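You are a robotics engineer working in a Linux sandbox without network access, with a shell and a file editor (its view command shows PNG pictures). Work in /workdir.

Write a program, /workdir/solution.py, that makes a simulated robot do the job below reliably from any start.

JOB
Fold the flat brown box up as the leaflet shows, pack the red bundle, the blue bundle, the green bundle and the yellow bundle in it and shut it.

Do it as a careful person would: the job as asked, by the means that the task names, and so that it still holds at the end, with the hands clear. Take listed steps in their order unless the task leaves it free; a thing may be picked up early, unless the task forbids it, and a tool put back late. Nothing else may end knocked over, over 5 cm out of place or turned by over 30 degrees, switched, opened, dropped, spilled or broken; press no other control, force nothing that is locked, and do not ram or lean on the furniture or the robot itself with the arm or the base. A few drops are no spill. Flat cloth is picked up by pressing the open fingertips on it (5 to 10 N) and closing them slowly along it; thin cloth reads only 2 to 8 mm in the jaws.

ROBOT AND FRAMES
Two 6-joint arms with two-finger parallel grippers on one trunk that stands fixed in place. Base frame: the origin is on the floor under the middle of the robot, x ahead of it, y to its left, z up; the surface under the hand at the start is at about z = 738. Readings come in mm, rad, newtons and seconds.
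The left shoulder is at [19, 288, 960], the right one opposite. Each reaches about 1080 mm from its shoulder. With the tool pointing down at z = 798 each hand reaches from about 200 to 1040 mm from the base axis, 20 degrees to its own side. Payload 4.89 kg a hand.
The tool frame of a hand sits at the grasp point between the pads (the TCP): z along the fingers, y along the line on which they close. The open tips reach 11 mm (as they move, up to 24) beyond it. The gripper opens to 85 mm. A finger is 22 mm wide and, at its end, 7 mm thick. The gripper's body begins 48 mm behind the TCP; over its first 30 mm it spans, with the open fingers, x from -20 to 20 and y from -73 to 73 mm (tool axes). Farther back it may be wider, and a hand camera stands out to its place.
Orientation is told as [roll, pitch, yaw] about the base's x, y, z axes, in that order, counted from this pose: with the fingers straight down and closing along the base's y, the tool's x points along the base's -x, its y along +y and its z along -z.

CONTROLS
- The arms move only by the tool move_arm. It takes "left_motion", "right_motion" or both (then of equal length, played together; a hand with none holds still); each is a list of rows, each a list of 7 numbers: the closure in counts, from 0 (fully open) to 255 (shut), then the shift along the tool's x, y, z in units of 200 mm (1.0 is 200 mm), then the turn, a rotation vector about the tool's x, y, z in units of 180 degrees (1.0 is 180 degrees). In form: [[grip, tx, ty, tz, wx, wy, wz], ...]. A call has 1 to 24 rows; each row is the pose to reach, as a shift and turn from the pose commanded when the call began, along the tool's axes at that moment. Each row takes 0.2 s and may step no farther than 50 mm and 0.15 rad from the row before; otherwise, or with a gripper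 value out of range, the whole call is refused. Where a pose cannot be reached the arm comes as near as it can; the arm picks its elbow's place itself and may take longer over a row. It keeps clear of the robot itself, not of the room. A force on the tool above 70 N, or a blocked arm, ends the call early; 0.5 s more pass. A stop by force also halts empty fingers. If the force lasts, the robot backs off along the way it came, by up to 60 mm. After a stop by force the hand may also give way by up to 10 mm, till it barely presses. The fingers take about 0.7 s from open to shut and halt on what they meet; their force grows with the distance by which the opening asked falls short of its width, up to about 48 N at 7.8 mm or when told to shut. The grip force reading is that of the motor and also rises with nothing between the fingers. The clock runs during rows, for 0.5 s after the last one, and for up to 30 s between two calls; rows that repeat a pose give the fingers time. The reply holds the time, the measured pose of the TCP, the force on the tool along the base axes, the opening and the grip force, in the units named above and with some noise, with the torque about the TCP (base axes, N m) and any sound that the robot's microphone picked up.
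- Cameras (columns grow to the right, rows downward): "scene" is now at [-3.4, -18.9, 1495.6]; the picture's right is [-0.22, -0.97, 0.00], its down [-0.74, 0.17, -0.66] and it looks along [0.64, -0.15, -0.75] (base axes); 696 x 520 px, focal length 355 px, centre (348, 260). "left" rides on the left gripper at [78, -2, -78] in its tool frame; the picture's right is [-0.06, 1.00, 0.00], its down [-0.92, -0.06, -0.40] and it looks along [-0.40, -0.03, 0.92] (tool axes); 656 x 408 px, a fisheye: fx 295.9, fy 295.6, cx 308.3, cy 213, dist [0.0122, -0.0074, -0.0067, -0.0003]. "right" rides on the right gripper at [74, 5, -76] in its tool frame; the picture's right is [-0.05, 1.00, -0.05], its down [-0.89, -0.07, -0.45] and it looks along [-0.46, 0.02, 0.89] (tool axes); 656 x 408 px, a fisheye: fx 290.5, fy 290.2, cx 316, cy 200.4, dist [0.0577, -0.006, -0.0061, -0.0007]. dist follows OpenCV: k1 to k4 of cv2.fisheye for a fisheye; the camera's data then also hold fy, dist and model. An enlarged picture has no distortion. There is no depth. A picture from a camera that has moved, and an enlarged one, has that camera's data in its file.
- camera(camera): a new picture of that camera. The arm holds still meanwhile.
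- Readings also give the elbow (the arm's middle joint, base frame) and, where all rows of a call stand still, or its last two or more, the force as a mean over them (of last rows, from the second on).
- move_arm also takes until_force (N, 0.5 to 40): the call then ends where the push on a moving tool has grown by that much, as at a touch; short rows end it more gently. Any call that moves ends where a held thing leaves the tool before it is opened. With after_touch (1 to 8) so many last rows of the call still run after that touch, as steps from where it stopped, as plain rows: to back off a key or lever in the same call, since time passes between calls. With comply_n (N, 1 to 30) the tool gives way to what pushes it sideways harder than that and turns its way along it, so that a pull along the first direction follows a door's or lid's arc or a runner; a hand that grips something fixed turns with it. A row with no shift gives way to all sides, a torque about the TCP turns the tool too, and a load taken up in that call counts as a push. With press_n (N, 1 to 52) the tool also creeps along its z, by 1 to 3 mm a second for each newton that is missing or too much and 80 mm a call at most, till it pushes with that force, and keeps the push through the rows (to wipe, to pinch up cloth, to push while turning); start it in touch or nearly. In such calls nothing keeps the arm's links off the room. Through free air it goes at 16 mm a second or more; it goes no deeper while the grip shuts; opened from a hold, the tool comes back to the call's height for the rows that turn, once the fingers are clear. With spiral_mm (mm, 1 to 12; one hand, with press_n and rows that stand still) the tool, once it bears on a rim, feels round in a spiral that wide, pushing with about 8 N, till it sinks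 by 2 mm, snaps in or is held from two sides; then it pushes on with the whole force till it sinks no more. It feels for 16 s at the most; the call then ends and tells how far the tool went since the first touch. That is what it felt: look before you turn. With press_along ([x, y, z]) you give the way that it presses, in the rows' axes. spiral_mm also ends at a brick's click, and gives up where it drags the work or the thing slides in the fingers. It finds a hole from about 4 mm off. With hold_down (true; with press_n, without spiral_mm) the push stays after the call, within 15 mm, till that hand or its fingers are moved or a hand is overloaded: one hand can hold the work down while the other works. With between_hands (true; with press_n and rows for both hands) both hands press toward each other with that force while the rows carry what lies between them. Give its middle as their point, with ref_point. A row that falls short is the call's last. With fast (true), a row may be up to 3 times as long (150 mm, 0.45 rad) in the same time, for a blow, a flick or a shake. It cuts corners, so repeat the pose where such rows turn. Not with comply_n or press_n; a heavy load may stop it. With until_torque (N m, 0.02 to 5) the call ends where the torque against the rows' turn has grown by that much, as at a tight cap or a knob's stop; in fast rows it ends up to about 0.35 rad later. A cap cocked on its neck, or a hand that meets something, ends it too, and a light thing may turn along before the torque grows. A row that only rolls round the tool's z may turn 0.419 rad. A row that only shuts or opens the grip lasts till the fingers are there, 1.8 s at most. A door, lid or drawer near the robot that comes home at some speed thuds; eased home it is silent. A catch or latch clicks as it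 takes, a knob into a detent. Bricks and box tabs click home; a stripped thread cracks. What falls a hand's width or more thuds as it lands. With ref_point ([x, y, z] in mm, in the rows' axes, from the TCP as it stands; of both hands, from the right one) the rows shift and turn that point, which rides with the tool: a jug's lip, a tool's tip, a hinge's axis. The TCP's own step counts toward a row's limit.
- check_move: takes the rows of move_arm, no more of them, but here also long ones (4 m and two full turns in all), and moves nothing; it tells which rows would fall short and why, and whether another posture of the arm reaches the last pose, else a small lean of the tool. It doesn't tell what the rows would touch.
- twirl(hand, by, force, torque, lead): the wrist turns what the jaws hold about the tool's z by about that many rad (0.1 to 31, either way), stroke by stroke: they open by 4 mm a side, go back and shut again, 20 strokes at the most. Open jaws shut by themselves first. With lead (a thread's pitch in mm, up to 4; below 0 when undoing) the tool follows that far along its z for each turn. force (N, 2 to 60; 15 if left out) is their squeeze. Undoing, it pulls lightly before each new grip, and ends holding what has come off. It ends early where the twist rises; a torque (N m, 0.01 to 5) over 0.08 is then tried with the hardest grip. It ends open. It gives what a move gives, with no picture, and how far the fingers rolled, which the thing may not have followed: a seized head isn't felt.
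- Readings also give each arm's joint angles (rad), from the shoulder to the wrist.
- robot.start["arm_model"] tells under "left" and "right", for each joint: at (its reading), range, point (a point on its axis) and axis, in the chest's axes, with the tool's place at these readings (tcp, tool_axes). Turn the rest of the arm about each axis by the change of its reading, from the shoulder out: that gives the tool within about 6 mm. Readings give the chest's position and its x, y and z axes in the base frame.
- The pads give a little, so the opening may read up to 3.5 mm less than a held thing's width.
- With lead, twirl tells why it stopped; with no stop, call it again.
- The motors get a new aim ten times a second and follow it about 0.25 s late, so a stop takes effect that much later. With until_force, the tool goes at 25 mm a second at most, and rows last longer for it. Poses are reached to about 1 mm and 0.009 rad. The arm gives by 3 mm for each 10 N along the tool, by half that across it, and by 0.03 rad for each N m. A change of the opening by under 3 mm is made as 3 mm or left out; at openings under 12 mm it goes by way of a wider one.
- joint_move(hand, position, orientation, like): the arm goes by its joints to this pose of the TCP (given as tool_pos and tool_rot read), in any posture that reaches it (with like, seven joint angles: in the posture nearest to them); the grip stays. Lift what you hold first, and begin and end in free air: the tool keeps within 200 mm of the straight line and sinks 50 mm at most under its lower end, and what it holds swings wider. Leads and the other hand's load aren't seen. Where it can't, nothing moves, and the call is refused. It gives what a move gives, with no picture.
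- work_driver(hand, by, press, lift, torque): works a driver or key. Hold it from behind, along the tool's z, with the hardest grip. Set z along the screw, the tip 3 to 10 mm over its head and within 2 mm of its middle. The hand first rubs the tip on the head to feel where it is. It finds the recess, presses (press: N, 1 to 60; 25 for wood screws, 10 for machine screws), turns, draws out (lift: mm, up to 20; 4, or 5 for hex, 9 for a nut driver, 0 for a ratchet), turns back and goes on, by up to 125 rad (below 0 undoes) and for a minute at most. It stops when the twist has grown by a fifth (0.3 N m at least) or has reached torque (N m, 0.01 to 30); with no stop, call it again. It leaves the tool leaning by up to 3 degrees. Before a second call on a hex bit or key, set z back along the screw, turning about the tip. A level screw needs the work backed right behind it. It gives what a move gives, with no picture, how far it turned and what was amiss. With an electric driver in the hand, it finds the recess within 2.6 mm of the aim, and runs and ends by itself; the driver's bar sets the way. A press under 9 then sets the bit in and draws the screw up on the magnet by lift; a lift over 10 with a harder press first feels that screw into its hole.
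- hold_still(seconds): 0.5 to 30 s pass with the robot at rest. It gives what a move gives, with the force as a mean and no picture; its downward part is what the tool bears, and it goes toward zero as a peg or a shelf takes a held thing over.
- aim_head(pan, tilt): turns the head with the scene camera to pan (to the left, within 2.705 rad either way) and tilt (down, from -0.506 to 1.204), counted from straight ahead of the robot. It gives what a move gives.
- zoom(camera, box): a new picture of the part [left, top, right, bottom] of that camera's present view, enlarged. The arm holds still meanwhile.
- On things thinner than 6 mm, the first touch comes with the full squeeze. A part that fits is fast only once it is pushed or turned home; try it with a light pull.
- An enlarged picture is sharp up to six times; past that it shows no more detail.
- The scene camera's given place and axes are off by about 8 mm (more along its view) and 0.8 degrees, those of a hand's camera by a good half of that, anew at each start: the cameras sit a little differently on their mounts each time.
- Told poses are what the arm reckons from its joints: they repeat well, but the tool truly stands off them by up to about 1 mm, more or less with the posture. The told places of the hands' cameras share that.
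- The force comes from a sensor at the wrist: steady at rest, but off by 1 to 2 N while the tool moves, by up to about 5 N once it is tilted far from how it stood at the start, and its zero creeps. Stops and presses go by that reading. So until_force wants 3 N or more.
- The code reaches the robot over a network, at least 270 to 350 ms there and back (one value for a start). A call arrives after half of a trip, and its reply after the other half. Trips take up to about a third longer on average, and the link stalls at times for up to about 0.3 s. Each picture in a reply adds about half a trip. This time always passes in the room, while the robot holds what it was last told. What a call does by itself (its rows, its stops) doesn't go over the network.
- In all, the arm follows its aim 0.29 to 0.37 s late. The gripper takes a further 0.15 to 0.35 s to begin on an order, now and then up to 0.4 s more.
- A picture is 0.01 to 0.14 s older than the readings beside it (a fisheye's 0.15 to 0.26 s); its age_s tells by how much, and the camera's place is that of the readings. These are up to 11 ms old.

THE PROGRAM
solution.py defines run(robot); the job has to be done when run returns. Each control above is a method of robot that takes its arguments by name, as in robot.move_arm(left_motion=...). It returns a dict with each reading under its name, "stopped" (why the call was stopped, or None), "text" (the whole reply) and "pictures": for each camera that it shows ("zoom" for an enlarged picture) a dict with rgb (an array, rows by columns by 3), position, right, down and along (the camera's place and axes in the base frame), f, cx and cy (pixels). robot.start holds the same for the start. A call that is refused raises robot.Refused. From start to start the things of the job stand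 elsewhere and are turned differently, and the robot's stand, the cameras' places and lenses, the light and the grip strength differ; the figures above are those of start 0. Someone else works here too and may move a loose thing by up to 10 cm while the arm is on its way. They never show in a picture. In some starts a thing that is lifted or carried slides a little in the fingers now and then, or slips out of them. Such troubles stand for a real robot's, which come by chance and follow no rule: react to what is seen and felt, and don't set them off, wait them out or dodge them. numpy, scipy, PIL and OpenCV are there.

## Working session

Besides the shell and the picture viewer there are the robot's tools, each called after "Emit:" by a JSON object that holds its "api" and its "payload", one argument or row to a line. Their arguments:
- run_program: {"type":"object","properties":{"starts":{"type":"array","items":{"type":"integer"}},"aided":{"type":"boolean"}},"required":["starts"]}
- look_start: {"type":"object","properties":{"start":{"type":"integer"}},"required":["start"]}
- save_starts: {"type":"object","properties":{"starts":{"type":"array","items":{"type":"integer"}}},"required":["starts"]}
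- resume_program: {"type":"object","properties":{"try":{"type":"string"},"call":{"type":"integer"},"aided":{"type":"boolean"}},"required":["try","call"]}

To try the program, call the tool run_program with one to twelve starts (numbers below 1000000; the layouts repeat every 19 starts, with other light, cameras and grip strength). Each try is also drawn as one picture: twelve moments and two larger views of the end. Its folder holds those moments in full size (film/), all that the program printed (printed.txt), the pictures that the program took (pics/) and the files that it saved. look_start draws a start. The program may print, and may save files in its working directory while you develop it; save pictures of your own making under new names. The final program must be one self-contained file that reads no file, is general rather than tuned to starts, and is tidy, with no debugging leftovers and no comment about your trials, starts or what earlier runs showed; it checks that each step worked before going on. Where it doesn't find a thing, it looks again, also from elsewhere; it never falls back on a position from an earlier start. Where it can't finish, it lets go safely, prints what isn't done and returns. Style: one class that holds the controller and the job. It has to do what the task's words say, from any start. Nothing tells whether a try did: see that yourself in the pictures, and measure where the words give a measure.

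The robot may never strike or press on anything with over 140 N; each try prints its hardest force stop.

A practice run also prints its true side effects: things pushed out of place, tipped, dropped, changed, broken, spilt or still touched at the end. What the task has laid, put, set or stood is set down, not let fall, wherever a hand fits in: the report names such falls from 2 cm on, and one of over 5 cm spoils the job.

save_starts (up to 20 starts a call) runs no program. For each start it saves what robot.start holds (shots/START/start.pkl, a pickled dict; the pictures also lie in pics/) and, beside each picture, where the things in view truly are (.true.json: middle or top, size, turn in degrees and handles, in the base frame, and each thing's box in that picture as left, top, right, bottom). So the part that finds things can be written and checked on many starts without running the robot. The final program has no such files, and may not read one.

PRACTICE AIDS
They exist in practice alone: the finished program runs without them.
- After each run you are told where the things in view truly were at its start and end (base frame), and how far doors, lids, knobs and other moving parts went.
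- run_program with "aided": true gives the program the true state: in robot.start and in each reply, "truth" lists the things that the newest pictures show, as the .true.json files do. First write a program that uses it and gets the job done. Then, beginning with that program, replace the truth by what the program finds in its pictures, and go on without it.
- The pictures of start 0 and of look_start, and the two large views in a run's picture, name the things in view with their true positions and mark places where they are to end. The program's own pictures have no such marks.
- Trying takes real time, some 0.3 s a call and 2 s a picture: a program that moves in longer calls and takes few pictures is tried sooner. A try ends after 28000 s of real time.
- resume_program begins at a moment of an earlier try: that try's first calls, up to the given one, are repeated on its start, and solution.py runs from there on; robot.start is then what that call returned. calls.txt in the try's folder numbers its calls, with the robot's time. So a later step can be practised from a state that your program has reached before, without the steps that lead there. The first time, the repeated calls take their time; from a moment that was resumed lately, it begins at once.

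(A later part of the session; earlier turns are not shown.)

View /workdir/tmp/s119_pack.png

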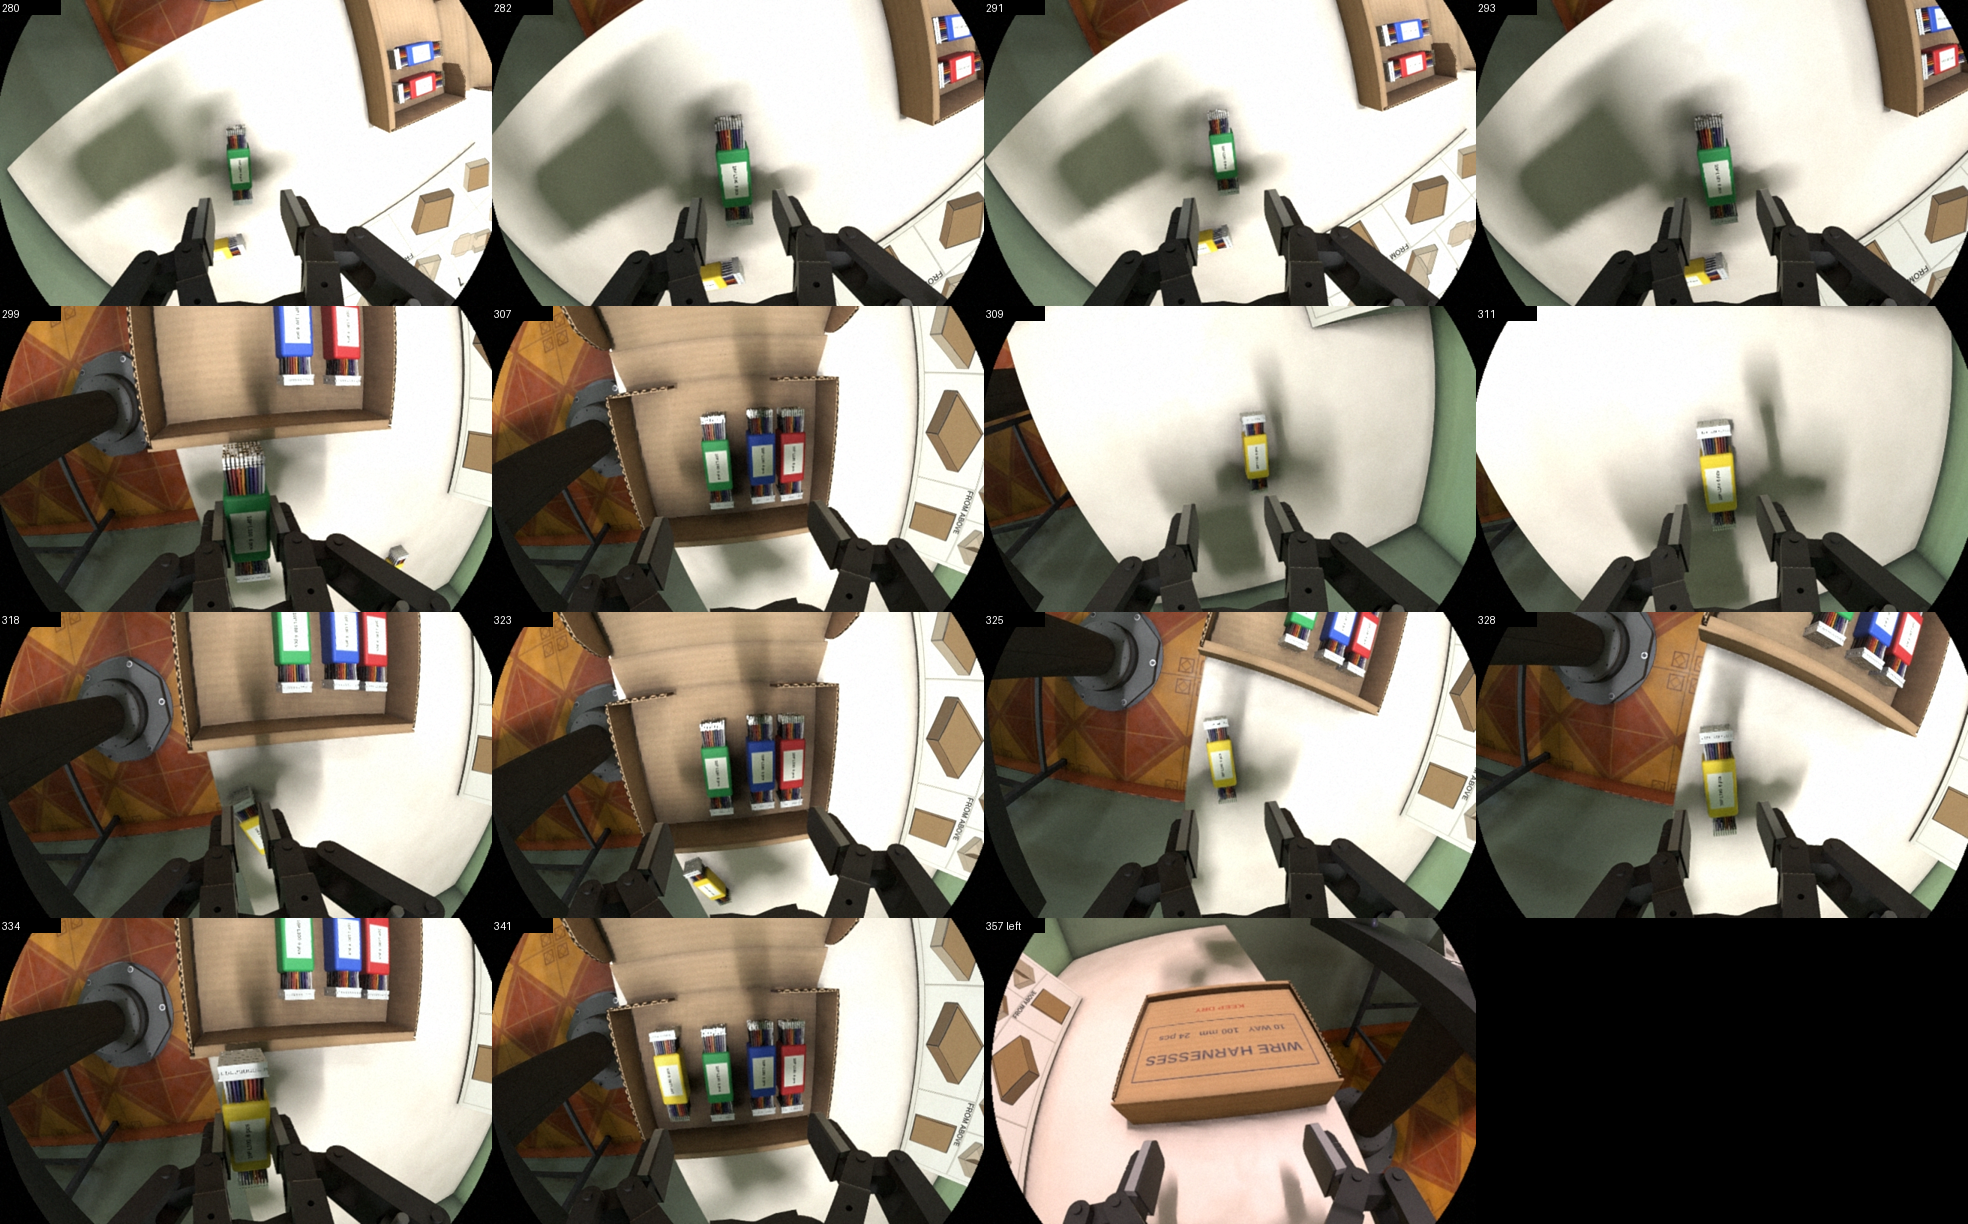

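View /workdir/tmp/ends_068.png

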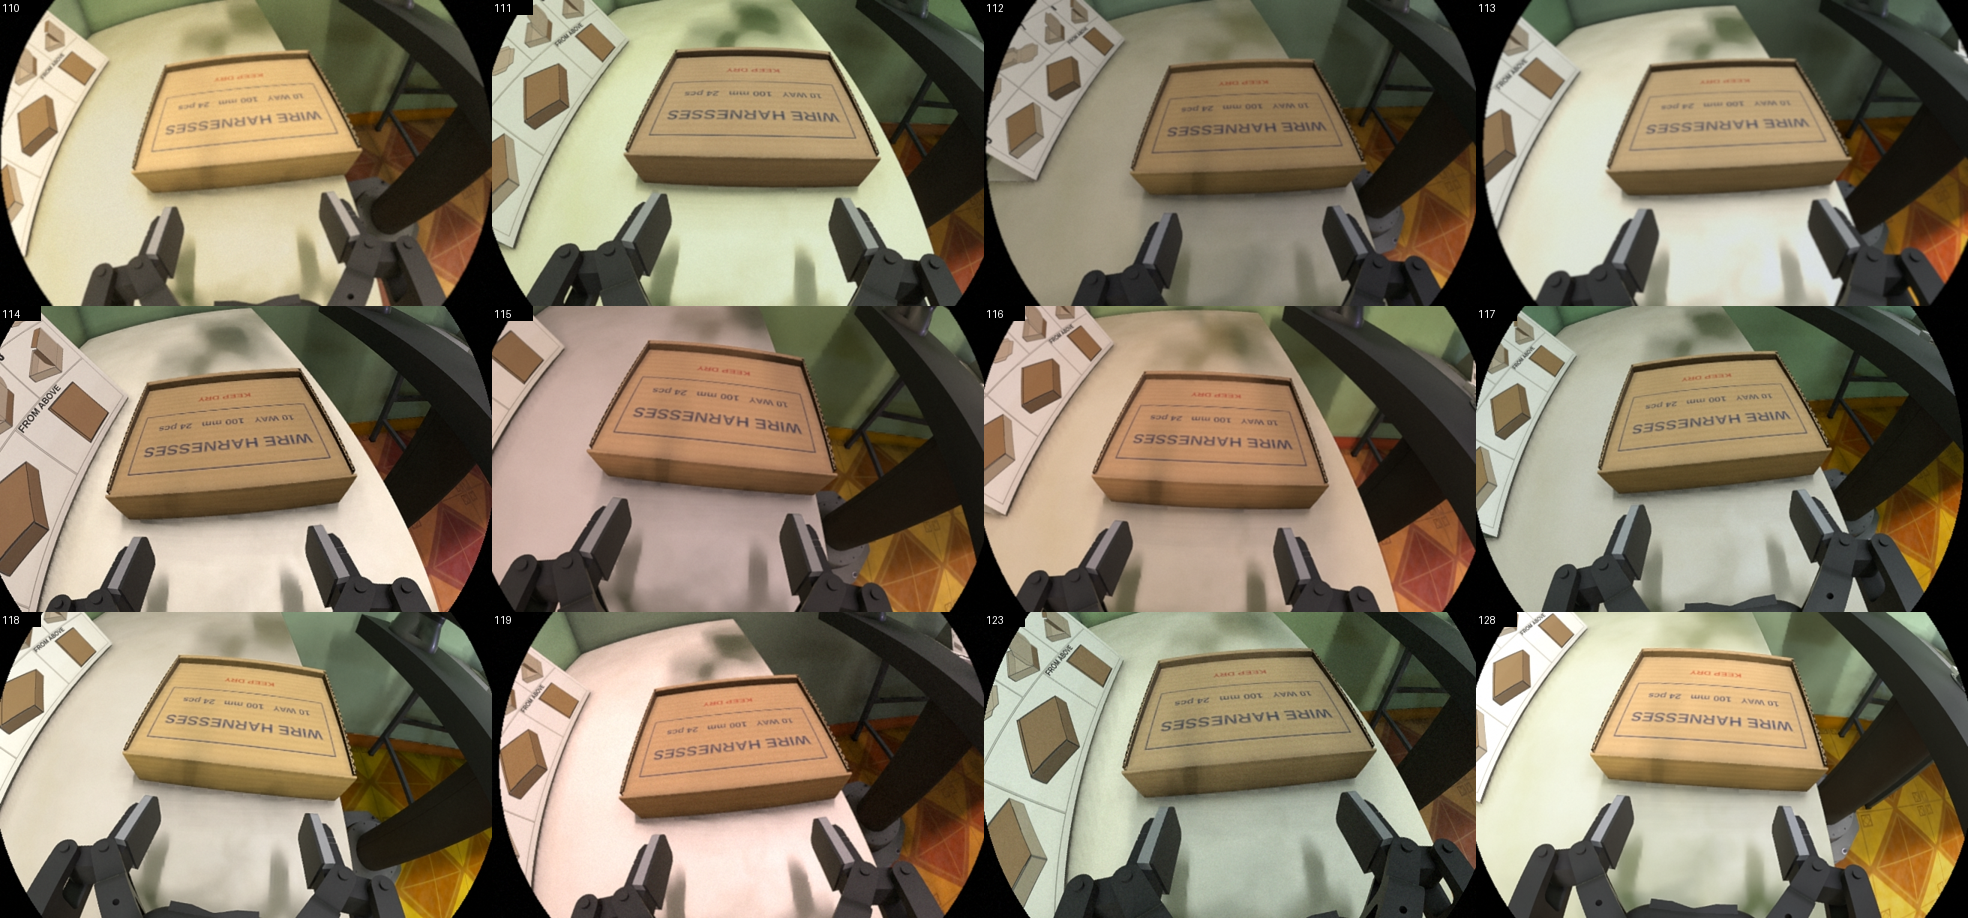

